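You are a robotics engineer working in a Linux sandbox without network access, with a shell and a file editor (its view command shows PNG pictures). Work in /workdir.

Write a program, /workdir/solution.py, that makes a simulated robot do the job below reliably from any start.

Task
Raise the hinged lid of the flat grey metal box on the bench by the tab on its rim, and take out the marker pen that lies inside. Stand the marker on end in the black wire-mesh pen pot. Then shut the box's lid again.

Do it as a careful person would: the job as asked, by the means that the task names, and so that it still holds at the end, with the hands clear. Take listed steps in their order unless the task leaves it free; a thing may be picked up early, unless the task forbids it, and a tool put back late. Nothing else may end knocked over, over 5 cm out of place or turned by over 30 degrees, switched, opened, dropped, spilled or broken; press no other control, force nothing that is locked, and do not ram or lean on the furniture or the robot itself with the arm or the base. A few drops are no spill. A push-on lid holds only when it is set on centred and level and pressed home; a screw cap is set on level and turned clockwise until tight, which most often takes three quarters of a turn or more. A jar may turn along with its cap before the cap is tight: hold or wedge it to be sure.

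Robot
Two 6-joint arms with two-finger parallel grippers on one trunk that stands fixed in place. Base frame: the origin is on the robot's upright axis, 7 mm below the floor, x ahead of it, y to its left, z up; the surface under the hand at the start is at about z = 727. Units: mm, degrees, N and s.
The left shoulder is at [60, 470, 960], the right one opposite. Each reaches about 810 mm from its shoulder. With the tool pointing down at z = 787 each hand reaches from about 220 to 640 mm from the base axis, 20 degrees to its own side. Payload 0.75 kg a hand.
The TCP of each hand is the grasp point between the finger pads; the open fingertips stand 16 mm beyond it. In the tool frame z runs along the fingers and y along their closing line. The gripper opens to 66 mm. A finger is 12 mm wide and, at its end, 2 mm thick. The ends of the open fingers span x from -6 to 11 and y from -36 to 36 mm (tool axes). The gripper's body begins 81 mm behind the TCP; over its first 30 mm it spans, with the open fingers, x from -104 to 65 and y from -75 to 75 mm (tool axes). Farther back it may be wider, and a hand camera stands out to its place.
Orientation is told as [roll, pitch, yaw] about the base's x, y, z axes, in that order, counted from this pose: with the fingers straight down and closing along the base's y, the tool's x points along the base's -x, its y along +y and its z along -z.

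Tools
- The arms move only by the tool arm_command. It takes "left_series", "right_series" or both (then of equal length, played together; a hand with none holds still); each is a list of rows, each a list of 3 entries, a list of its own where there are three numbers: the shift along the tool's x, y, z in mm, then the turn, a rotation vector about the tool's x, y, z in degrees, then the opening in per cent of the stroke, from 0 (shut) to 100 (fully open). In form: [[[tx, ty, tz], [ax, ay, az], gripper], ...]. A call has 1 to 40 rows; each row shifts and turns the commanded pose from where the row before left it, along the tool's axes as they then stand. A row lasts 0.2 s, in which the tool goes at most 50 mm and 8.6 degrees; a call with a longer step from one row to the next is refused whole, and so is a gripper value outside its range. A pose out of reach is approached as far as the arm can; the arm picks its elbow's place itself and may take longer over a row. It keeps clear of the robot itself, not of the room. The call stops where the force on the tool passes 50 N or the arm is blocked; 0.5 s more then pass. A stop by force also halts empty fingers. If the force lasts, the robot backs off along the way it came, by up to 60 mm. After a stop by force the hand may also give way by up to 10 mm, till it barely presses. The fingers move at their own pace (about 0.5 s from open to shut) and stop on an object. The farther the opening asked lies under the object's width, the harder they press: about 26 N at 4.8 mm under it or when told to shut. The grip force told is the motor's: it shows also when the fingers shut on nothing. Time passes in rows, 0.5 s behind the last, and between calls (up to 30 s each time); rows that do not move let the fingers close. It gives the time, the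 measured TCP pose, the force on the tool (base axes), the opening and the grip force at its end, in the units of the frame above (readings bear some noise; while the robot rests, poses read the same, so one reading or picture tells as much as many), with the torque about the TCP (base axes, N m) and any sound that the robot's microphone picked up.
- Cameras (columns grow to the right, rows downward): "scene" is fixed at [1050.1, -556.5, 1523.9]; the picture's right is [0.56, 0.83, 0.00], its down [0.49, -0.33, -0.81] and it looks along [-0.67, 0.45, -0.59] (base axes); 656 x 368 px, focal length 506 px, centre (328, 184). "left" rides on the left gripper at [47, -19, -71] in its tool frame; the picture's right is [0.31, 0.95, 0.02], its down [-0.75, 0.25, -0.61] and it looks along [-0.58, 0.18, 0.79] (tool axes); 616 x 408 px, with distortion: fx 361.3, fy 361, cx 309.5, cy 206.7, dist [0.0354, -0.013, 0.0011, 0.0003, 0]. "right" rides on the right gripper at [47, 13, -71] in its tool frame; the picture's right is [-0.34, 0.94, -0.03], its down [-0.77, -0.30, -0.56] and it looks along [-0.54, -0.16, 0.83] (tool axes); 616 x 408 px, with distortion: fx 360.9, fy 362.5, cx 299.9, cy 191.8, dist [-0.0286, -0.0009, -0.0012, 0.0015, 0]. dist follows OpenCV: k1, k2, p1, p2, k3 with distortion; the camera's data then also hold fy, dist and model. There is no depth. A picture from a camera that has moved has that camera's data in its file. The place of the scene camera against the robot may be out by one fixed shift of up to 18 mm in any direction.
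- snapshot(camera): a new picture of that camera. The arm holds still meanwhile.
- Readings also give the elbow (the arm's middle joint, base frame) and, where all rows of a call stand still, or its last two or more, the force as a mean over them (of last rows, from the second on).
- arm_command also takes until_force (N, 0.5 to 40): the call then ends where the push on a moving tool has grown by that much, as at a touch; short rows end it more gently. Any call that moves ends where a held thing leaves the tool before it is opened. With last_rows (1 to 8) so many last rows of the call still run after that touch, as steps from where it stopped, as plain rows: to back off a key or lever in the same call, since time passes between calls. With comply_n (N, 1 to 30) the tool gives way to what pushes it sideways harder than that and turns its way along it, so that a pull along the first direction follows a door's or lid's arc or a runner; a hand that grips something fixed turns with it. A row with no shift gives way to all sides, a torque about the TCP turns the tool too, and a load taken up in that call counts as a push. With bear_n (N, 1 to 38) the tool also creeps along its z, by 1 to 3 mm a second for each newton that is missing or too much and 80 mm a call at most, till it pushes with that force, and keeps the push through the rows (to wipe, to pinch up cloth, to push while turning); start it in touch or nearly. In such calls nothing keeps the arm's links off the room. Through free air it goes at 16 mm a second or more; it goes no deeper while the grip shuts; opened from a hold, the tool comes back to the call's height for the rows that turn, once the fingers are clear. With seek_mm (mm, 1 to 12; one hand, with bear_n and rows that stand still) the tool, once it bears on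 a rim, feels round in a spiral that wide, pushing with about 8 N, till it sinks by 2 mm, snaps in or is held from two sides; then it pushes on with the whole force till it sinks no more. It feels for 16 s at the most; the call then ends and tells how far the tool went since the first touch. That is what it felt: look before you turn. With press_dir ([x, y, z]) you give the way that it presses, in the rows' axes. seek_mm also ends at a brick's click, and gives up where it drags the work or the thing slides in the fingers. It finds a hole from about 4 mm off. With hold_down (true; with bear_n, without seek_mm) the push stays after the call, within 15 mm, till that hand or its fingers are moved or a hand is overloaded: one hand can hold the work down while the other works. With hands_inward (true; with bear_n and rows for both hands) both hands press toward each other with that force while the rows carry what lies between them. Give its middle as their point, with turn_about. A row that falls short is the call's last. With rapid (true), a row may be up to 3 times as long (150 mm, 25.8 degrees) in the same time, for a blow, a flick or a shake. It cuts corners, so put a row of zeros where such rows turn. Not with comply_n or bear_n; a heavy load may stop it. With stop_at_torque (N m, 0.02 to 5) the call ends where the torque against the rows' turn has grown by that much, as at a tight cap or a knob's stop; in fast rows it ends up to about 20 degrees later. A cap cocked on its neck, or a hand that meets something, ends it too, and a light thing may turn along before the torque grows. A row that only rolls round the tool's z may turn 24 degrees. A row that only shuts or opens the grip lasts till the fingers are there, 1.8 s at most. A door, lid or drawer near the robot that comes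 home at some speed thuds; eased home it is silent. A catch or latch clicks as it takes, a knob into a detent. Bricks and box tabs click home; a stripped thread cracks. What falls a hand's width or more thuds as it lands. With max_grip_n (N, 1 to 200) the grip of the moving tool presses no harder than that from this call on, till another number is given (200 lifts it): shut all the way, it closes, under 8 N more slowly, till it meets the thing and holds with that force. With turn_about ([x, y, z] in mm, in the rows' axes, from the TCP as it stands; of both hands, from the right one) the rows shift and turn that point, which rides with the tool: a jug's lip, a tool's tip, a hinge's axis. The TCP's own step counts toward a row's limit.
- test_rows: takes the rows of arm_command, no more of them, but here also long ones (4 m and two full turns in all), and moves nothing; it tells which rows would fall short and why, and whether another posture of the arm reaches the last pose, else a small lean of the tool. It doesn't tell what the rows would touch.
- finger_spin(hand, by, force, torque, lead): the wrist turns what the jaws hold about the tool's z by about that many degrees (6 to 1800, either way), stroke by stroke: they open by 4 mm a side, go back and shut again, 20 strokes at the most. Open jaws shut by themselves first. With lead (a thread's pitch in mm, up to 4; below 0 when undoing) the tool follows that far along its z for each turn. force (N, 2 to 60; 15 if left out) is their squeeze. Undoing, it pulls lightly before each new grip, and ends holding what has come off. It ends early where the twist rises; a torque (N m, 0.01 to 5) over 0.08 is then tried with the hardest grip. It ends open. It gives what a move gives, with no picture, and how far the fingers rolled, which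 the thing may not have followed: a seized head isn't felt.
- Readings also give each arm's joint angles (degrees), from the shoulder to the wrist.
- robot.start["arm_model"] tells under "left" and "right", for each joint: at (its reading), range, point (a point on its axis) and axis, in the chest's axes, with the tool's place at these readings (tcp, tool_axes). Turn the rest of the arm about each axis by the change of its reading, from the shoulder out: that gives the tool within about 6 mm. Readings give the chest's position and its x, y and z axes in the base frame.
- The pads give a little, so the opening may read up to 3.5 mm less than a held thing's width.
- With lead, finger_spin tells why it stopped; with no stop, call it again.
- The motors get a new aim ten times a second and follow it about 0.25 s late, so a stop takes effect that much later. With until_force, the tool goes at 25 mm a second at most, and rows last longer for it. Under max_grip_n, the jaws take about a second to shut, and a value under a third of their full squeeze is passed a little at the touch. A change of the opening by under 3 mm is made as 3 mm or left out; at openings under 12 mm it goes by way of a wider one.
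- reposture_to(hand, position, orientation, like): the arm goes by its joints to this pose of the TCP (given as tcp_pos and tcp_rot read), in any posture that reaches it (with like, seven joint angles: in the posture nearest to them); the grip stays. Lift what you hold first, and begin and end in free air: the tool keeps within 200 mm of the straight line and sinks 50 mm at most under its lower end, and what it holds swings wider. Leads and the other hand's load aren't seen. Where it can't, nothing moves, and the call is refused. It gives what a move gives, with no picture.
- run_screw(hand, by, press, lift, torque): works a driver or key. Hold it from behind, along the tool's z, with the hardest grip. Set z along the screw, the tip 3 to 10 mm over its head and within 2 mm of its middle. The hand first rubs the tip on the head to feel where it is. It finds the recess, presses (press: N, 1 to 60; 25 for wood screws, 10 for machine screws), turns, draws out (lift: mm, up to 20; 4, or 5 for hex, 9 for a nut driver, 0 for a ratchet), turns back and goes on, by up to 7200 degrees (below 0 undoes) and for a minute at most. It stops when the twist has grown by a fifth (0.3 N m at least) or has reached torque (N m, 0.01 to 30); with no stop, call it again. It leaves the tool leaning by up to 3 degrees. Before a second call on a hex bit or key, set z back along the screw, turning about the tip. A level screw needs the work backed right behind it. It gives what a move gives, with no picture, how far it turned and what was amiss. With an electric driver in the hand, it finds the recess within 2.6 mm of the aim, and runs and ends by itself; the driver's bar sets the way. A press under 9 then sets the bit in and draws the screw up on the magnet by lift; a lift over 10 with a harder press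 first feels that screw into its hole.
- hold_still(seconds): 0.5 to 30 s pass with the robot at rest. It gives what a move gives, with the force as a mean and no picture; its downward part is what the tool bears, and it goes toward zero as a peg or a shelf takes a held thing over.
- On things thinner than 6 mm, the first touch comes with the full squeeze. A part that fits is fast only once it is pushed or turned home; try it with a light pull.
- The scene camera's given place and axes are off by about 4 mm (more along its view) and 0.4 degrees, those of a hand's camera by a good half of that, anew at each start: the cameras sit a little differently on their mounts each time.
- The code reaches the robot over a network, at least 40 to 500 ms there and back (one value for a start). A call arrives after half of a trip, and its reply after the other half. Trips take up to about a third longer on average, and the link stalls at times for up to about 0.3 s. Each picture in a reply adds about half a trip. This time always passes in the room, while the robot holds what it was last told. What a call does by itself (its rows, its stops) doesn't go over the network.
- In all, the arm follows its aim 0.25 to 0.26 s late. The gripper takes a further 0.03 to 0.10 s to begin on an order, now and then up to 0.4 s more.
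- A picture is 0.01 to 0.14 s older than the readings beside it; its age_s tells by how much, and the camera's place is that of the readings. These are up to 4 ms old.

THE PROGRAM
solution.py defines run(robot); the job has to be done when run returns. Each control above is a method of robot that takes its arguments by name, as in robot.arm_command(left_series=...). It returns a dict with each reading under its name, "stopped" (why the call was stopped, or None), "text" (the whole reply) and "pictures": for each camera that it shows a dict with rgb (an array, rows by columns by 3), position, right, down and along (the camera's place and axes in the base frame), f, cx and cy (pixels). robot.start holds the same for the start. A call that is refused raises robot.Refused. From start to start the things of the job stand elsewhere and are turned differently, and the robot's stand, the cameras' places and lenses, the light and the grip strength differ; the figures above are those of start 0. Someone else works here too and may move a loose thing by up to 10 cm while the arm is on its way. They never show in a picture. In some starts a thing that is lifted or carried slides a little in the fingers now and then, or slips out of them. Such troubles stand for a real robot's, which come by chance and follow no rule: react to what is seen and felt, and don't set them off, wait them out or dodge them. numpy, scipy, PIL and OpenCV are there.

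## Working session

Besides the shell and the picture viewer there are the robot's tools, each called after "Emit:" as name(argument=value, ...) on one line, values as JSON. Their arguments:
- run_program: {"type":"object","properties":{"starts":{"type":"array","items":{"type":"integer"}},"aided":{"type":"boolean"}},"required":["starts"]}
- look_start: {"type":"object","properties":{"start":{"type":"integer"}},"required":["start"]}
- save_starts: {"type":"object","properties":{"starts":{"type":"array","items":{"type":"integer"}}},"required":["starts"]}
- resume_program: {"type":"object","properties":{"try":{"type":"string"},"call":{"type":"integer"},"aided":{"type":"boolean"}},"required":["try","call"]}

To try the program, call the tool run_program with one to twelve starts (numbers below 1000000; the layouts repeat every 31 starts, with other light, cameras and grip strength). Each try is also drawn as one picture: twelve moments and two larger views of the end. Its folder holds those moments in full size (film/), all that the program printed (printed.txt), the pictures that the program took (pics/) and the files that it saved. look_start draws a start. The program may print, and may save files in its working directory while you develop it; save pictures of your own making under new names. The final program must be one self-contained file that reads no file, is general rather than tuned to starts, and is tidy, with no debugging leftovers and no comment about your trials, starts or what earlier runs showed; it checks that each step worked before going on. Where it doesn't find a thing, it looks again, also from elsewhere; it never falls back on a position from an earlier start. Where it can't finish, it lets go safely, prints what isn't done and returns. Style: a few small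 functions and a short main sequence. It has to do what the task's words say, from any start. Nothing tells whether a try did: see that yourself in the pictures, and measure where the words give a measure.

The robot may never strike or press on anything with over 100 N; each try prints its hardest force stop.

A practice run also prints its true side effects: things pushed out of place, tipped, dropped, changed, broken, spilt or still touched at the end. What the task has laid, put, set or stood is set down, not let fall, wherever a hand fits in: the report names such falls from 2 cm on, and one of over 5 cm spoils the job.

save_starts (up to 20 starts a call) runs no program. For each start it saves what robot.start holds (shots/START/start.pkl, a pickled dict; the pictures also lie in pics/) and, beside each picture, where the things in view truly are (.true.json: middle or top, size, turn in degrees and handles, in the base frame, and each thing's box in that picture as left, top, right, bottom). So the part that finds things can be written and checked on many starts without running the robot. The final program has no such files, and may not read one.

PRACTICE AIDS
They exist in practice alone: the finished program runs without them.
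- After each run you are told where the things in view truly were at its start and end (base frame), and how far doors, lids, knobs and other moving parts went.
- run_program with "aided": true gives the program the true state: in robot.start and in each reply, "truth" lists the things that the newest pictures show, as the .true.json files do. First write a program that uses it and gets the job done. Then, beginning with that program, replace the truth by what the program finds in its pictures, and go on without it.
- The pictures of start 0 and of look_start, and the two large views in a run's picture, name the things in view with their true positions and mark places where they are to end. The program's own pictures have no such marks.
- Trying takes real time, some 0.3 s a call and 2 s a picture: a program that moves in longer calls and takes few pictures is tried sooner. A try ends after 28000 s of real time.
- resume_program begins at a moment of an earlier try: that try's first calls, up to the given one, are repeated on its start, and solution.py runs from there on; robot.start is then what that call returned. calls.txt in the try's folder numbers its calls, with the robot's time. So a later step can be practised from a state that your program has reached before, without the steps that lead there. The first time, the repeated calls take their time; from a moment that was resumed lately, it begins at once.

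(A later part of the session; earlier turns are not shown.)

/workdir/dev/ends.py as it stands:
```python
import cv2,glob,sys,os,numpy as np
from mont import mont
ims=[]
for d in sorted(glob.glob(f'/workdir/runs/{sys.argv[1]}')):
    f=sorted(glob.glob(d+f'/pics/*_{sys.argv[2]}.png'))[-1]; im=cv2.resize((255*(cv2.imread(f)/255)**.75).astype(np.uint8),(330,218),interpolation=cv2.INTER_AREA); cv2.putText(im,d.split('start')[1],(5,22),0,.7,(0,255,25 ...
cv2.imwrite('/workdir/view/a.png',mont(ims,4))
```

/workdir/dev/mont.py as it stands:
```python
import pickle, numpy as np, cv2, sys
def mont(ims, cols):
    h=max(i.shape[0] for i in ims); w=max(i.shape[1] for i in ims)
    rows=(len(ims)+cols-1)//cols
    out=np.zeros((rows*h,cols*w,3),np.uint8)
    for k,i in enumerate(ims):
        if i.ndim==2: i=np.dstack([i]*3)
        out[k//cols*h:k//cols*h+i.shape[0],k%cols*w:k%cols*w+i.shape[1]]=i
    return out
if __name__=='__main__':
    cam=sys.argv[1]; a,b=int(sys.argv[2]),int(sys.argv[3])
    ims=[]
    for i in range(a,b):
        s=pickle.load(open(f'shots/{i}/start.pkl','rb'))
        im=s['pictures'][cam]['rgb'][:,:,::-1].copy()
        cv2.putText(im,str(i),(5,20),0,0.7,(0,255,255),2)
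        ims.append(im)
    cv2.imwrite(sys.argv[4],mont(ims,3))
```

Emit:
run_program(starts=[167,168,169,170,171,172,173,174,175,176,177,178])

```text
start 167: the program ran to its end; ended at 289 s after 98 calls; force stops 0; side effects: none; picture: runs/046_start167/film.png
truly, at the start (base frame, mm): cash box lid middle [409.0, -26.0, 807.0], turned to -0.0 degrees (shut 0.0, open 105.0); pen pot top [318.0, -370.0, 732.0], turned 120.0 degrees; cash box middle [413.0, -25.0, 756.0], turned -81.0 degrees; pen pot middle [318.0, -370.0, 777.0], turned 120.0 degrees; orange clasp middle [371.0, -411.0, 771.0], turned to -0.0 degrees (shut 0.0, open 80.0); orange carrying handle middle [432.0, -436.0, 798.0], turned to -0.0 degrees (shut 0.0, open 95.0); craft case lid middle [422.0, -432.0, 787.0], turned to -0.0 degrees (shut 0.0, open 112.0)
truly, at the end (base frame, mm): cash box lid middle [406.0, -31.0, 807.0], turned to -0.0 degrees (shut 0.0, open 105.0); marker pen middle [320.0, -374.0, 799.0], turned -5.0 degrees; pen pot top [318.0, -370.0, 732.0], turned 120.0 degrees; orange carrying handle middle [432.0, -436.0, 798.0], turned to -0.0 degrees (shut 0.0, open 95.0); craft case lid middle [422.0, -432.0, 787.0], turned to -0.0 degrees (shut 0.0, open 112.0); orange clasp middle [371.0, -411.0, 771.0], turned to -0.0 degrees (shut 0.0, open 80.0); pen pot middle [318.0, -370.0, 777.0], turned 120.0 degrees; craft case middle [421.0, -431.0, 754.0], turned -112.0 degrees; cream film offcut middle [523.0, -438.0, 733.0], its own corners [[537.0, -440.0, 730.0], [517.0, -427.0, 733.0], [516.0, -432.0, 740.0], [535.0, -443.0, 738.0]], 86% lying open; beige film offcut middle [518.0, -384.0, 728.0], its own corners [[510.0, -370.0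, 728.0], [512.0, -400.0, 728.0], [526.0, -399.0, 728.0], [523.0, -369.0, 728.0]], 100% lying open; pink film offcut middle [519.0, -416.0, 728.0], its own corners [[513.0, -408.0, 728.0], [515.0, -425.0, 728.0], [525.0, -424.0, 728.0], [524.0, -407.0, 728.0]], 100% lying open
truly, parts that move: cash box lid turns from 0 (shut) to 105 (open) degrees: -0 at the start, -0 to 105 on the way, -0 at the end; orange clasp turns from 0 (shut) to 80 (open) degrees: -0 at the start, -0 to -0 on the way, -0 at the end; orange carrying handle turns from 0 (shut) to 95 (open) degrees: -0 at the start, -0 to -0 on the way, -0 at the end; craft case lid turns from 0 (shut) to 112 (open) degrees: -0 at the start, -0 to -0 on the way, -0 at the end

start 168: the program ran to its end; ended at 250 s after 94 calls; force stops 0; side effects: none; picture: runs/046_start168/film.png
truly, at the start (base frame, mm): cash box lid middle [399.0, 43.0, 799.0], turned to -0.0 degrees (shut 0.0, open 105.0); pen pot top [361.0, -224.0, 732.0], turned -21.0 degrees; cash box middle [403.0, 43.0, 753.0], turned -102.0 degrees; pen pot middle [361.0, -224.0, 777.0], turned -21.0 degrees; orange clasp middle [377.0, -372.0, 771.0], turned to -0.0 degrees (shut 0.0, open 80.0); orange carrying handle middle [436.0, -402.0, 798.0], turned to -0.0 degrees (shut 0.0, open 95.0); craft case lid middle [426.0, -397.0, 787.0], turned to -0.0 degrees (shut 0.0, open 112.0); craft case middle [425.0, -396.0, 754.0], turned -117.0 degrees
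truly, at the end (base frame, mm): cash box lid middle [406.0, 47.0, 799.0], turned to -0.0 degrees (shut 0.0, open 105.0); marker pen middle [360.0, -232.0, 799.0], turned 41.0 degrees; orange carrying handle middle [436.0, -402.0, 798.0], turned to -0.0 degrees (shut 0.0, open 95.0); craft case lid middle [426.0, -397.0, 787.0], turned to -0.0 degrees (shut 0.0, open 112.0); orange clasp middle [377.0, -372.0, 771.0], turned to -0.0 degrees (shut 0.0, open 80.0); craft case middle [425.0, -396.0, 754.0], turned -117.0 degrees; pen pot middle [361.0, -224.0, 777.0], turned -21.0 degrees
truly, parts that move: cash box lid turns from 0 (shut) to 105 (open) degrees: -0 at the start, -0 to 105 on the way, -0 at the end; orange clasp turns from 0 (shut) to 80 (open) degrees: -0 at the start, -0 to -0 on the way, -0 at the end; orange carrying handle turns from 0 (shut) to 95 (open) degrees: -0 at the start, -0 to -0 on the way, -0 at the end; craft case lid turns from 0 (shut) to 112 (open) degrees: -0 at the start, -0 to -0 on the way, -0 at the end

start 169: the program ran to its end; ended at 254 s after 96 calls; force stops 0; side effects: none; picture: runs/046_start169/film.png
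truly, at the start (base frame, mm): cash box lid middle [379.0, 45.0, 787.0], turned to -0.0 degrees (shut 0.0, open 105.0); pen pot top [403.0, -152.0, 715.0], turned -37.0 degrees; pen pot middle [403.0, -152.0, 760.0], turned -37.0 degrees; cash box middle [383.0, 45.0, 738.0], turned -92.0 degrees; orange carrying handle middle [440.0, -373.0, 781.0], turned to -0.0 degrees (shut 0.0, open 95.0); craft case lid middle [432.0, -380.0, 770.0], turned to -0.0 degrees (shut 0.0, open 112.0); card trimming middle [549.0, -272.0, 712.0], turned 71.0 degrees; card trimming middle [567.0, -259.0, 713.0], turned 36.0 degrees; craft case middle [431.0, -381.0, 737.0], turned -47.0 degrees; orange clasp middle [392.0, -418.0, 754.0], turned to -0.0 degrees (shut 0.0, open 80.0); beige film offcut middle [540.0, -297.0, 711.0], its own corners [[530.0, -284.0, 711.0], [536.0, -313.0, 711.0], [549.0, -310.0, 711.0], [543.0, -282.0, 711.0]], 100% lying open; card trimming middle [565.0, -296.0, 713.0], turned -13.0 degrees; torn carton flap middle [636.0, 299.0, 712.0], turned -72.0 degrees; card trimming middle [578.0, -281.0, 713.0], turned -47.0 degrees; green film offcut middle [579.0, -288.0, 712.0], its own corners [[560.0, -271.0, 713.0], [572.0, -312.0, 711.0], [598.0, -306.0, 715.0], [586.0, -264.0, 711.0]], 100% lying open; coral blossom sprig middle [667.0, -4.0, 749.0], turned -11.0 degrees
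truly, at the end (base frame, mm): cash box lid middle [382.0, 42.0, 787.0], turned to -0.0 degrees (shut 0.0, open 105.0); marker pen middle [416.0, -139.0, 781.0], turned 70.0 degrees; orange carrying handle middle [440.0, -373.0, 781.0], turned to -0.0 degrees (shut 0.0, open 95.0); craft case lid middle [432.0, -380.0, 770.0], turned to -0.0 degrees (shut 0.0, open 112.0); craft case middle [431.0, -381.0, 737.0], turned -47.0 degrees
truly, parts that move: cash box lid turns from 0 (shut) to 105 (open) degrees: -0 at the start, -0 to 105 on the way, -0 at the end; orange carrying handle turns from 0 (shut) to 95 (open) degrees: -0 at the start, -0 to -0 on the way, -0 at the end; craft case lid turns from 0 (shut) to 112 (open) degrees: -0 at the start, -0 to -0 on the way, -0 at the end; orange clasp turns from 0 (shut) to 80 (open) degrees: -0 at the start, -0 to -0 on the way, -0 at the end

start 170: the program ran to its end; ended at 320 s after 124 calls; force stops 0; side effects: none; picture: runs/046_start170/film.png
truly, at the start (base frame, mm): cash box lid middle [418.0, 71.0, 792.0], turned to -0.0 degrees (shut 0.0, open 105.0); pen pot top [305.0, -288.0, 723.0], turned 135.0 degrees; cash box middle [421.0, 71.0, 745.0], turned -94.0 degrees; pen pot middle [305.0, -288.0, 768.0], turned 135.0 degrees; orange clasp middle [390.0, -367.0, 762.0], turned to -0.0 degrees (shut 0.0, open 80.0); orange carrying handle middle [456.0, -370.0, 790.0], turned to -0.0 degrees (shut 0.0, open 95.0)
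truly, at the end (base frame, mm): cash box lid middle [418.0, 70.0, 792.0], turned to -0.0 degrees (shut 0.0, open 105.0); marker pen middle [286.0, -296.0, 790.0], turned -174.0 degrees; pen pot top [305.0, -289.0, 723.0], turned 134.0 degrees; orange carrying handle middle [456.0, -370.0, 790.0], turned to -0.0 degrees (shut 0.0, open 95.0); craft case lid middle [445.0, -370.0, 778.0], turned to -0.0 degrees (shut 0.0, open 112.0); orange clasp middle [390.0, -367.0, 762.0], turned to -0.0 degrees (shut 0.0, open 80.0); pen pot middle [305.0, -289.0, 768.0], turned 134.0 degrees; craft case middle [444.0, -370.0, 745.0], turned -93.0 degrees
truly, parts that move: cash box lid turns from 0 (shut) to 105 (open) degrees: -0 at the start, -0 to 105 on the way, -0 at the end; orange clasp turns from 0 (shut) to 80 (open) degrees: -0 at the start, -0 to -0 on the way, -0 at the end; orange carrying handle turns from 0 (shut) to 95 (open) degrees: -0 at the start, -0 to -0 on the way, -0 at the end; craft case lid turns from 0 (shut) to 112 (open) degrees: -0 at the start, -0 to -0 on the way, -0 at the end
trying to stand the marker in the pot: the marker is not in the fingers

start 171: the program ran to its end; ended at 244 s after 94 calls; force stops 0; side effects: none; picture: runs/046_start171/film.png
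truly, at the start (base frame, mm): cash box lid middle [423.0, -5.0, 788.0], turned to -0.0 degrees (shut 0.0, open 105.0); pen pot top [275.0, -313.0, 718.0], turned -147.0 degrees; pen pot middle [275.0, -313.0, 763.0], turned -147.0 degrees; cash box middle [427.0, -6.0, 740.0], turned -103.0 degrees; orange carrying handle middle [451.0, -426.0, 785.0], turned to -0.0 degrees (shut 0.0, open 95.0); craft case lid middle [441.0, -430.0, 773.0], turned to -0.0 degrees (shut 0.0, open 112.0); orange clasp middle [388.0, -446.0, 758.0], turned to -0.0 degrees (shut 0.0, open 80.0); craft case middle [440.0, -430.0, 740.0], turned -73.0 degrees; card trimming middle [559.0, -369.0, 716.0], turned 61.0 degrees; beige film offcut middle [545.0, -393.0, 714.0], its own corners [[538.0, -379.0, 714.0], [539.0, -408.0, 714.0], [553.0, -408.0, 714.0], [551.0, -378.0, 714.0]], 100% lying open; card trimming middle [579.0, -360.0, 717.0], turned 26.0 degrees; pink film offcut middle [546.0, -425.0, 714.0], its own corners [[540.0, -417.0, 714.0], [541.0, -433.0, 714.0], [552.0, -433.0, 714.0], [551.0, -416.0, 714.0]], 100% lying open; card trimming middle [571.0, -396.0, 716.0], turned -25.0 degrees; card trimming middle [585.0, -384.0, 717.0], turned -57.0 degrees; green film offcut middle [586.0, -391.0, 715.0], its own corners [[570.0, -371.0, 715.0], [575.0, -413.0, 714.0], [601.0, -412.0, 717.0], [597.0, -368.0, 714.0]], 100% lying open; card trimming middle [574.0, -410.0, 717.0], turned -23.0 degrees
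truly, at the end (base frame, mm): cash box lid middle [426.0, -6.0, 788.0], turned to -0.0 degrees (shut 0.0, open 105.0); marker pen middle [275.0, -316.0, 786.0], turned 16.0 degrees; pen pot top [275.0, -313.0, 718.0], turned -147.0 degrees; orange carrying handle middle [451.0, -426.0, 785.0], turned to -0.0 degrees (shut 0.0, open 95.0); craft case lid middle [441.0, -430.0, 773.0], turned to -0.0 degrees (shut 0.0, open 112.0); orange clasp middle [388.0, -446.0, 758.0], turned to -0.0 degrees (shut 0.0, open 80.0); pen pot middle [275.0, -313.0, 763.0], turned -147.0 degrees; craft case middle [440.0, -430.0, 740.0], turned -73.0 degrees
truly, parts that move: cash box lid turns from 0 (shut) to 105 (open) degrees: -0 at the start, -0 to 105 on the way, -0 at the end; orange carrying handle turns from 0 (shut) to 95 (open) degrees: -0 at the start, -0 to -0 on the way, -0 at the end; craft case lid turns from 0 (shut) to 112 (open) degrees: -0 at the start, -0 to -0 on the way, -0 at the end; orange clasp turns from 0 (shut) to 80 (open) degrees: -0 at the start, -0 to -0 on the way, -0 at the end

start 172: the program ran to its end; ended at 293 s after 108 calls; force stops 0; side effects: none; picture: runs/046_start172/film.png
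truly, at the start (base frame, mm): cash box lid middle [354.0, 27.0, 783.0], turned to -0.0 degrees (shut 0.0, open 105.0); pen pot top [304.0, -280.0, 715.0], turned -134.0 degrees; pen pot middle [304.0, -280.0, 760.0], turned -134.0 degrees; cash box middle [357.0, 27.0, 737.0], turned -89.0 degrees; orange carrying handle middle [423.0, -409.0, 782.0], turned to -0.0 degrees (shut 0.0, open 95.0); craft case lid middle [414.0, -413.0, 770.0], turned to -0.0 degrees (shut 0.0, open 112.0); orange clasp middle [363.0, -435.0, 755.0], turned to -0.0 degrees (shut 0.0, open 80.0); card trimming middle [517.0, -316.0, 713.0], turned 67.0 degrees; craft case middle [412.0, -414.0, 737.0], turned -67.0 degrees; card trimming middle [535.0, -304.0, 714.0], turned 32.0 degrees; beige film offcut middle [506.0, -341.0, 711.0], its own corners [[497.0, -327.0, 711.0], [501.0, -356.0, 711.0], [515.0, -354.0, 711.0], [510.0, -325.0, 711.0]], 100% lying open; card trimming middle [531.0, -341.0, 713.0], turned -18.0 degrees; card trimming middle [545.0, -327.0, 714.0], turned -51.0 degrees; green film offcut middle [545.0, -334.0, 712.0], its own corners [[528.0, -316.0, 712.0], [537.0, -357.0, 711.0], [563.0, -353.0, 714.0], [554.0, -310.0, 711.0]], 100% lying open; card trimming middle [537.0, -353.0, 714.0], turned -34.0 degrees; coral blossom sprig middle [651.0, -56.0, 750.0], turned -15.0 degrees
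truly, at the end (base frame, mm): cash box lid middle [358.0, 23.0, 783.0], turned to -0.0 degrees (shut 0.0, open 105.0); marker pen middle [306.0, -275.0, 783.0], turned -143.0 degrees; orange carrying handle middle [423.0, -409.0, 782.0], turned to -0.0 degrees (shut 0.0, open 95.0); craft case lid middle [414.0, -413.0, 770.0], turned to -0.0 degrees (shut 0.0, open 112.0); pen pot middle [304.0, -280.0, 760.0], turned -134.0 degrees; craft case middle [412.0, -414.0, 737.0], turned -67.0 degrees
truly, parts that move: cash box lid turns from 0 (shut) to 105 (open) degrees: -0 at the start, -0 to 105 on the way, -0 at the end; orange carrying handle turns from 0 (shut) to 95 (open) degrees: -0 at the start, -0 to -0 on the way, -0 at the end; craft case lid turns from 0 (shut) to 112 (open) degrees: -0 at the start, -0 to -0 on the way, -0 at the end; orange clasp turns from 0 (shut) to 80 (open) degrees: -0 at the start, -0 to -0 on the way, -0 at the end
trying to stand the marker in the pot: the marker has moved

start 173: the program ran to its end; ended at 258 s after 95 calls; force stops 0; side effects: none; picture: runs/046_start173/film.png
truly, at the start (base frame, mm): cash box lid middle [453.0, 41.0, 804.0], turned to -0.0 degrees (shut 0.0, open 105.0); pen pot middle [346.0, -248.0, 775.0], turned 148.0 degrees; orange clasp middle [415.0, -381.0, 769.0], turned to -0.0 degrees (shut 0.0, open 80.0); orange carrying handle middle [470.0, -417.0, 796.0], turned to -0.0 degrees (shut 0.0, open 95.0); craft case lid middle [461.0, -411.0, 785.0], turned to -0.0 degrees (shut 0.0, open 112.0); cash box middle [457.0, 42.0, 754.0], turned -78.0 degrees; craft case middle [460.0, -410.0, 752.0], turned -123.0 degrees; card trimming middle [597.0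, -299.0, 728.0], turned 66.0 degrees; beige film offcut middle [586.0, -324.0, 726.0], its own corners [[577.0, -310.0, 726.0], [581.0, -339.0, 726.0], [594.0, -337.0, 726.0], [590.0, -308.0, 726.0]], 100% lying open; card trimming middle [616.0, -288.0, 728.0], turned 31.0 degrees; card trimming middle [611.0, -325.0, 728.0], turned -14.0 degrees; card trimming middle [625.0, -311.0, 728.0], turned -51.0 degrees; green film offcut middle [625.0, -320.0, 727.0], its own corners [[607.0, -301.0, 729.0], [617.0, -343.0, 726.0], [643.0, -338.0, 729.0], [633.0, -295.0, 726.0]], 100% lying open; card trimming middle [615.0, -338.0, 729.0], turned -35.0 degrees; grey film offcut middle [627.0, -382.0, 726.0], its own corners [[609.0, -358.0, 726.0], [616.0, -411.0, 726.0], [645.0, -407.0, 726.0], [638.0, -354.0, 726.0]], 100% lying open; coral blossom sprig middle [738.0, -43.0, 765.0], turned -16.0 degrees
truly, at the end (base frame, mm): cash box lid middle [459.0, 45.0, 804.0], turned to -0.0 degrees (shut 0.0, open 105.0); marker pen middle [349.0, -255.0, 798.0], turned 53.0 degrees; pen pot top [346.0, -248.0, 730.0], turned 148.0 degrees; orange carrying handle middle [470.0, -417.0, 796.0], turned to -0.0 degrees (shut 0.0, open 95.0); craft case lid middle [461.0, -411.0, 785.0], turned to -0.0 degrees (shut 0.0, open 112.0); orange clasp middle [415.0, -381.0, 769.0], turned to -0.0 degrees (shut 0.0, open 80.0); pen pot middle [346.0, -248.0, 775.0], turned 148.0 degrees
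truly, parts that move: cash box lid turns from 0 (shut) to 105 (open) degrees: -0 at the start, -0 to 105 on the way, -0 at the end; orange clasp turns from 0 (shut) to 80 (open) degrees: -0 at the start, -0 to -0 on the way, -0 at the end; orange carrying handle turns from 0 (shut) to 95 (open) degrees: -0 at the start, -0 to -0 on the way, -0 at the end; craft case lid turns from 0 (shut) to 112 (open) degrees: -0 at the start, -0 to -0 on the way, -0 at the end

start 174: the program ran to its end; ended at 289 s after 96 calls; force stops 0; side effects: none; picture: runs/046_start174/film.png
truly, at the start (base frame, mm): cash box lid middle [400.0, 38.0, 798.0], turned to -0.0 degrees (shut 0.0, open 105.0); pen pot middle [271.0, -273.0, 770.0], turned 93.0 degrees; orange carrying handle middle [402.0, -423.0, 791.0], turned to -0.0 degrees (shut 0.0, open 95.0); card trimming middle [511.0, -318.0, 723.0], turned 61.0 degrees; card trimming middle [530.0, -308.0, 723.0], turned 26.0 degrees; craft case lid middle [392.0, -423.0, 780.0], turned to -0.0 degrees (shut 0.0, open 112.0); beige film offcut middle [497.0, -341.0, 721.0], its own corners [[490.0, -327.0, 721.0], [491.0, -356.0, 721.0], [504.0, -356.0, 721.0], [503.0, -326.0, 721.0]], 100% lying open; card trimming middle [523.0, -344.0, 723.0], turned -25.0 degrees; card trimming middle [537.0, -332.0, 723.0], turned -56.0 degrees; green film offcut middle [537.0, -339.0, 722.0], its own corners [[521.0, -319.0, 722.0], [527.0, -361.0, 721.0], [553.0, -360.0, 724.0], [548.0, -316.0, 721.0]], 100% lying open; orange clasp middle [336.0, -424.0, 764.0], turned to -0.0 degrees (shut 0.0, open 80.0); pink film offcut middle [498.0, -373.0, 721.0], its own corners [[492.0, -365.0, 721.0], [493.0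, -382.0, 721.0], [504.0, -381.0, 721.0], [503.0, -365.0, 721.0]], 100% lying open; card trimming middle [526.0, -358.0, 724.0], turned -23.0 degrees; cash box middle [404.0, 37.0, 748.0], turned -101.0 degrees; card trimming middle [511.0, -378.0, 723.0], turned -28.0 degrees; craft case middle [390.0, -423.0, 747.0], turned -90.0 degrees
truly, at the end (base frame, mm): cash box lid middle [401.0, 37.0, 798.0], turned to -0.0 degrees (shut 0.0, open 105.0); marker pen middle [273.0, -271.0, 793.0], turned 29.0 degrees; orange carrying handle middle [402.0, -423.0, 791.0], turned to -0.0 degrees (shut 0.0, open 95.0); craft case lid middle [392.0, -423.0, 780.0], turned to -0.0 degrees (shut 0.0, open 112.0); pen pot middle [271.0, -273.0, 770.0], turned 93.0 degrees; cream film offcut middle [501.0, -395.0, 726.0], its own corners [[514.0, -397.0, 724.0], [495.0, -384.0, 726.0], [494.0, -389.0, 733.0], [512.0, -401.0, 731.0]], 86% lying open
truly, parts that move: cash box lid turns from 0 (shut) to 105 (open) degrees: -0 at the start, -0 to 105 on the way, -0 at the end; orange carrying handle turns from 0 (shut) to 95 (open) degrees: -0 at the start, -0 to -0 on the way, -0 at the end; craft case lid turns from 0 (shut) to 112 (open) degrees: -0 at the start, -0 to -0 on the way, -0 at the end; orange clasp turns from 0 (shut) to 80 (open) degrees: -0 at the start, -0 to -0 on the way, -0 at the end

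start 175: the program ran to its end; ended at 244 s after 95 calls; force stops 0; side effects: none; picture: runs/046_start175/film.png
truly, at the start (base frame, mm): cash box lid middle [420.0, 68.0, 787.0], turned to -0.0 degrees (shut 0.0, open 105.0); pen pot top [324.0, -206.0, 721.0], turned 81.0 degrees; pen pot middle [324.0, -206.0, 766.0], turned 81.0 degrees; cash box middle [424.0, 67.0, 742.0], turned -96.0 degrees; orange carrying handle middle [488.0, -348.0, 788.0], turned to -0.0 degrees (shut 0.0, open 95.0); craft case lid middle [478.0, -353.0, 777.0], turned to -0.0 degrees (shut 0.0, open 112.0); orange clasp middle [427.0, -374.0, 761.0], turned to -0.0 degrees (shut 0.0, open 80.0); craft case middle [476.0, -353.0, 743.0], turned -67.0 degrees; card trimming middle [578.0, -269.0, 719.0], turned 68.0 degrees; beige film offcut middle [568.0, -294.0, 718.0], its own corners [[559.0, -281.0, 718.0], [564.0, -310.0, 718.0], [577.0, -307.0, 718.0], [572.0, -278.0, 718.0]], 100% lying open; card trimming middle [597.0, -257.0, 720.0], turned 33.0 degrees; card trimming middle [594.0, -294.0, 719.0], turned -18.0 degrees; pink film offcut middle [572.0, -326.0, 718.0], its own corners [[566.0, -318.0, 718.0], [568.0, -335.0, 718.0], [579.0, -333.0, 718.0], [576.0, -316.0, 718.0]], 100% lying open; card trimming middle [606.0, -280.0, 720.0], turned -49.0 degrees; green film offcut middle [607.0, -287.0, 718.0], its own corners [[589.0, -269.0, 719.0], [600.0, -310.0, 718.0], [625.0, -305.0, 720.0], [615.0, -262.0, 718.0]], 100% lying open; card trimming middle [599.0, -307.0, 720.0], turned -16.0 degrees
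truly, at the end (base frame, mm): cash box lid middle [427.0, 63.0, 787.0], turned to -0.0 degrees (shut 0.0, open 105.0); marker pen middle [325.0, -208.0, 789.0], turned 46.0 degrees; orange carrying handle middle [488.0, -348.0, 788.0], turned to -0.0 degrees (shut 0.0, open 95.0); craft case lid middle [478.0, -353.0, 777.0], turned to -0.0 degrees (shut 0.0, open 112.0); orange clasp middle [427.0, -374.0, 761.0], turned to -0.0 degrees (shut 0.0, open 80.0); pen pot middle [324.0, -206.0, 766.0], turned 81.0 degrees; craft case middle [476.0, -353.0, 743.0], turned -67.0 degrees
truly, parts that move: cash box lid turns from 0 (shut) to 105 (open) degrees: -0 at the start, -0 to 105 on the way, -0 at the end; orange carrying handle turns from 0 (shut) to 95 (open) degrees: -0 at the start, -0 to -0 on the way, -0 at the end; craft case lid turns from 0 (shut) to 112 (open) degrees: -0 at the start, -0 to -0 on the way, -0 at the end; orange clasp turns from 0 (shut) to 80 (open) degrees: -0 at the start, -0 to -0 on the way, -0 at the end

start 176: the program ran to its end; ended at 272 s after 99 calls; force stops 0; side effects: none; picture: runs/046_start176/film.png
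truly, at the start (base frame, mm): cash box lid middle [431.0, 55.0, 798.0], turned to -0.0 degrees (shut 0.0, open 105.0); cash box middle [435.0, 55.0, 748.0], turned -85.0 degrees; pen pot middle [269.0, -237.0, 769.0], turned 55.0 degrees; orange carrying handle middle [468.0, -340.0, 790.0], turned to -0.0 degrees (shut 0.0, open 95.0); craft case lid middle [458.0, -343.0, 779.0], turned to -0.0 degrees (shut 0.0, open 112.0); orange clasp middle [406.0, -362.0, 763.0], turned to -0.0 degrees (shut 0.0, open 80.0); craft case middle [456.0, -344.0, 746.0], turned -70.0 degrees; piece of cardboard middle [727.0, 198.0, 721.0], turned -86.0 degrees
truly, at the end (base frame, mm): cash box lid middle [431.0, 54.0, 798.0], turned to -0.0 degrees (shut 0.0, open 105.0); marker pen middle [266.0, -239.0, 791.0], turned 153.0 degrees; pen pot top [269.0, -237.0, 724.0], turned 55.0 degrees; orange carrying handle middle [468.0, -340.0, 790.0], turned to -0.0 degrees (shut 0.0, open 95.0); craft case lid middle [458.0, -343.0, 779.0], turned to -0.0 degrees (shut 0.0, open 112.0); pen pot middle [269.0, -237.0, 769.0], turned 55.0 degrees; craft case middle [456.0, -344.0, 746.0], turned -70.0 degrees
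truly, parts that move: cash box lid turns from 0 (shut) to 105 (open) degrees: -0 at the start, -0 to 105 on the way, -0 at the end; orange carrying handle turns from 0 (shut) to 95 (open) degrees: -0 at the start, -0 to -0 on the way, -0 at the end; craft case lid turns from 0 (shut) to 112 (open) degrees: -0 at the start, -0 to -0 on the way, -0 at the end; orange clasp turns from 0 (shut) to 80 (open) degrees: -0 at the start, -0 to -0 on the way, -0 at the end

start 177: the program ran to its end; ended at 239 s after 95 calls; force stops 0; side effects: none; picture: runs/046_start177/film.png
truly, at the start (base frame, mm): cash box lid middle [365.0, 145.0, 790.0], turned to -0.0 degrees (shut 0.0, open 105.0); pen pot middle [349.0, -158.0, 770.0], turned 47.0 degrees; orange carrying handle middle [438.0, -291.0, 791.0], turned to -0.0 degrees (shut 0.0, open 95.0); craft case lid middle [433.0, -300.0, 780.0], turned to -0.0 degrees (shut 0.0, open 112.0); cash box middle [368.0, 146.0, 746.0], turned -80.0 degrees; craft case middle [432.0, -302.0, 747.0], turned -28.0 degrees; card trimming middle [553.0, -172.0, 723.0], turned 73.0 degrees; beige film offcut middle [544.0, -198.0, 721.0], its own corners [[534.0, -185.0, 721.0], [541.0, -214.0, 721.0], [554.0, -210.0, 721.0], [547.0, -182.0, 721.0]], 100% lying open; orange clasp middle [407.0, -349.0, 764.0], turned to -0.0 degrees (shut 0.0, open 80.0); card trimming middle [570.0, -158.0, 723.0], turned 38.0 degrees; pink film offcut middle [551.0, -229.0, 721.0], its own corners [[544.0, -222.0, 721.0], [548.0, -238.0, 721.0], [559.0, -235.0, 721.0], [555.0, -219.0, 721.0]], 100% lying open; card trimming middle [570.0, -196.0, 723.0], turned -11.0 degrees; card trimming middle [582.0, -180.0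, 723.0], turned -45.0 degrees; green film offcut middle [583.0, -187.0, 722.0], its own corners [[564.0, -171.0, 723.0], [577.0, -211.0, 721.0], [602.0, -204.0, 725.0], [589.0, -162.0, 721.0]], 100% lying open; card trimming middle [577.0, -205.0, 723.0], turned -51.0 degrees; cream film offcut middle [559.0, -249.0, 726.0], its own corners [[572.0, -248.0, 723.0], [550.0, -240.0, 726.0], [550.0, -245.0, 733.0], [571.0, -252.0, 731.0]], 86% lying open
truly, at the end (base frame, mm): cash box lid middle [368.0, 136.0, 790.0], turned to -0.0 degrees (shut 0.0, open 105.0); marker pen middle [352.0, -159.0, 792.0], turned 49.0 degrees; pen pot top [349.0, -158.0, 725.0], turned 47.0 degrees; orange carrying handle middle [438.0, -291.0, 791.0], turned to -0.0 degrees (shut 0.0, open 95.0); craft case lid middle [433.0, -300.0, 780.0], turned to -0.0 degrees (shut 0.0, open 112.0); orange clasp middle [407.0, -349.0, 764.0], turned to -0.0 degrees (shut 0.0, open 80.0); craft case middle [432.0, -302.0, 747.0], turned -28.0 degrees
truly, parts that move: cash box lid turns from 0 (shut) to 105 (open) degrees: -0 at the start, -0 to 105 on the way, -0 at the end; orange carrying handle turns from 0 (shut) to 95 (open) degrees: -0 at the start, -0 to -0 on the way, -0 at the end; craft case lid turns from 0 (shut) to 112 (open) degrees: -0 at the start, -0 to -0 on the way, -0 at the end; orange clasp turns from 0 (shut) to 80 (open) degrees: -0 at the start, -0 to -0 on the way, -0 at the end

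start 178: the program ran to its end; ended at 262 s after 100 calls; force stops 0; side effects: none; picture: runs/046_start178/film.png
truly, at the start (base frame, mm): cash box lid middle [453.0, 69.0, 781.0], turned to -0.0 degrees (shut 0.0, open 105.0); pen pot top [328.0, -233.0, 716.0], turned -99.0 degrees; pen pot middle [328.0, -233.0, 761.0], turned -99.0 degrees; cash box middle [457.0, 69.0, 736.0], turned -88.0 degrees; orange clasp middle [487.0, -387.0, 755.0], turned to -0.0 degrees (shut 0.0, open 80.0); craft case lid middle [542.0, -380.0, 771.0], turned to -0.0 degrees (shut 0.0, open 112.0)
truly, at the end (base frame, mm): cash box lid middle [454.0, 69.0, 781.0], turned to -0.0 degrees (shut 0.0, open 105.0); marker pen middle [340.0, -223.0, 782.0], turned 38.0 degrees; orange clasp middle [487.0, -387.0, 755.0], turned to -0.0 degrees (shut 0.0, open 80.0); orange carrying handle middle [553.0, -379.0, 782.0], turned to -0.0 degrees (shut 0.0, open 95.0); craft case lid middle [542.0, -380.0, 771.0], turned to -0.0 degrees (shut 0.0, open 112.0); pen pot middle [328.0, -233.0, 761.0], turned -99.0 degrees
truly, parts that move: cash box lid turns from 0 (shut) to 105 (open) degrees: -0 at the start, -0 to 105 on the way, -0 at the end; orange clasp turns from 0 (shut) to 80 (open) degrees: -0 at the start, -0 to -0 on the way, -0 at the end; craft case lid turns from 0 (shut) to 112 (open) degrees: -0 at the start, -0 to -0 on the way, -0 at the end; orange carrying handle turns from 0 (shut) to 95 (open) degrees: -0 at the start, -0 to -0 on the way, -0 at the end
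```

```bash
cd /workdir && cmp solution.py runs/046_start167/solution.py && echo same; grep -H . runs/04[46]_*/printed.txt | sed 's#runs/##; s#/printed.txt##'; for s in 044_start156 044_start165 046_start170 046_start171; do echo $s $(awk 'NR>=36 && NR<=58 {printf "%s%s ", $2, ($4=="snapshot"?"S":"")}' runs/$s/calls.txt); done; cd dev && python3 ends.py '046*' right
```

```text
same
044_start155:trying to stand the marker in the pot: the marker has moved
044_start156:trying to stand the marker in the pot: the marker is not in the fingers
044_start164:trying to stand the marker in the pot: the marker has moved
044_start165:trying to stand the marker in the pot: the marker is not in the fingers
046_start170:trying to stand the marker in the pot: the marker is not in the fingers
046_start172:trying to stand the marker in the pot: the marker has moved
044_start156 93.8 94.0S 107.5 107.7S 111.7 111.9S 113.8 115.1 116.4 117.9 120.2 123.6 125.1 127.3 129.4 135.2 138.5 138.8S 143.4 143.6S 157.1 157.3S 162.1
044_start165 89.1 89.2S 101.7 101.8S 105.3 105.3S 107.0 108.4 109.5 110.9 113.9 117.1 118.4 120.5 122.5 128.1 131.3 131.4S 138.4 138.4S 151.5 151.5S 155.4
046_start170 91.1S 98.2 98.4S 112.5 112.7S 116.4 117.5 118.5 118.7S 120.1 121.5 123.0 124.5 126.9 130.2 131.6 133.7 135.8 141.5 144.8 145.0S 152.1 152.2S
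046_start171 90.7 90.8S 104.6 104.7S 109.0 109.1S 110.6 112.0 113.2 114.6 117.5 126.3 128.1 133.8 133.9S 141.1 141.2S 144.9 147.4 149.4 149.6S 152.4 154.5
```

View /workdir/view/a.png

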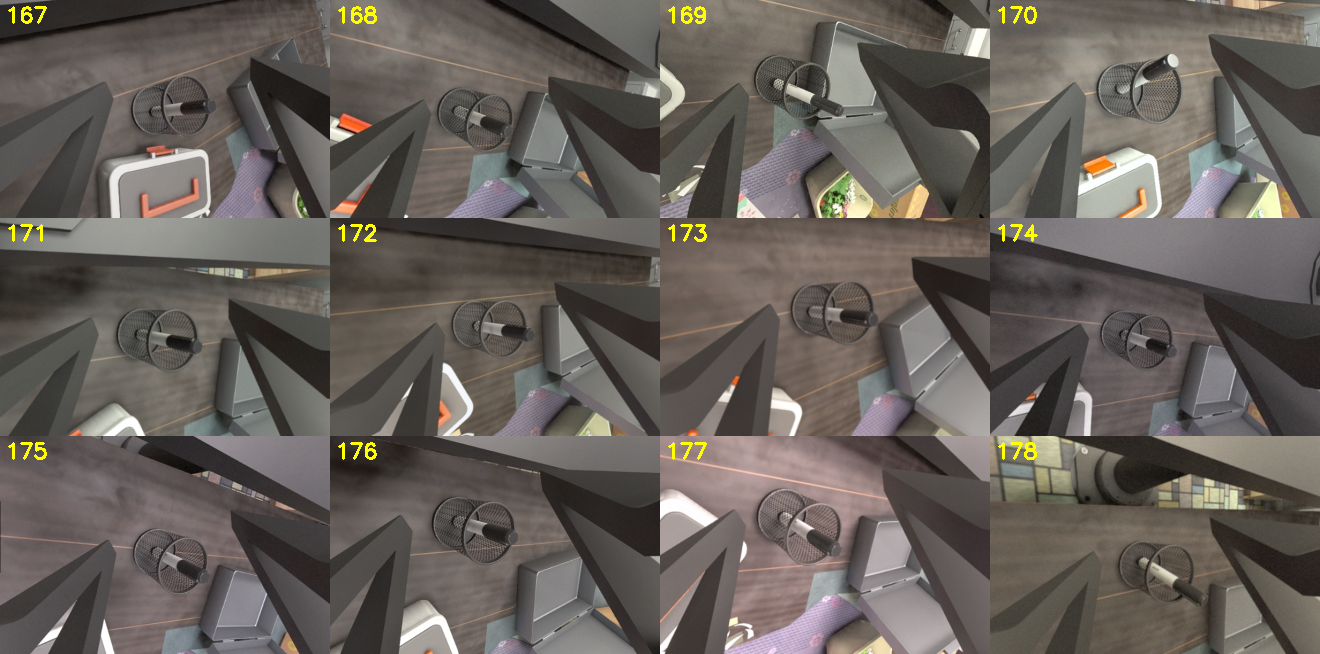

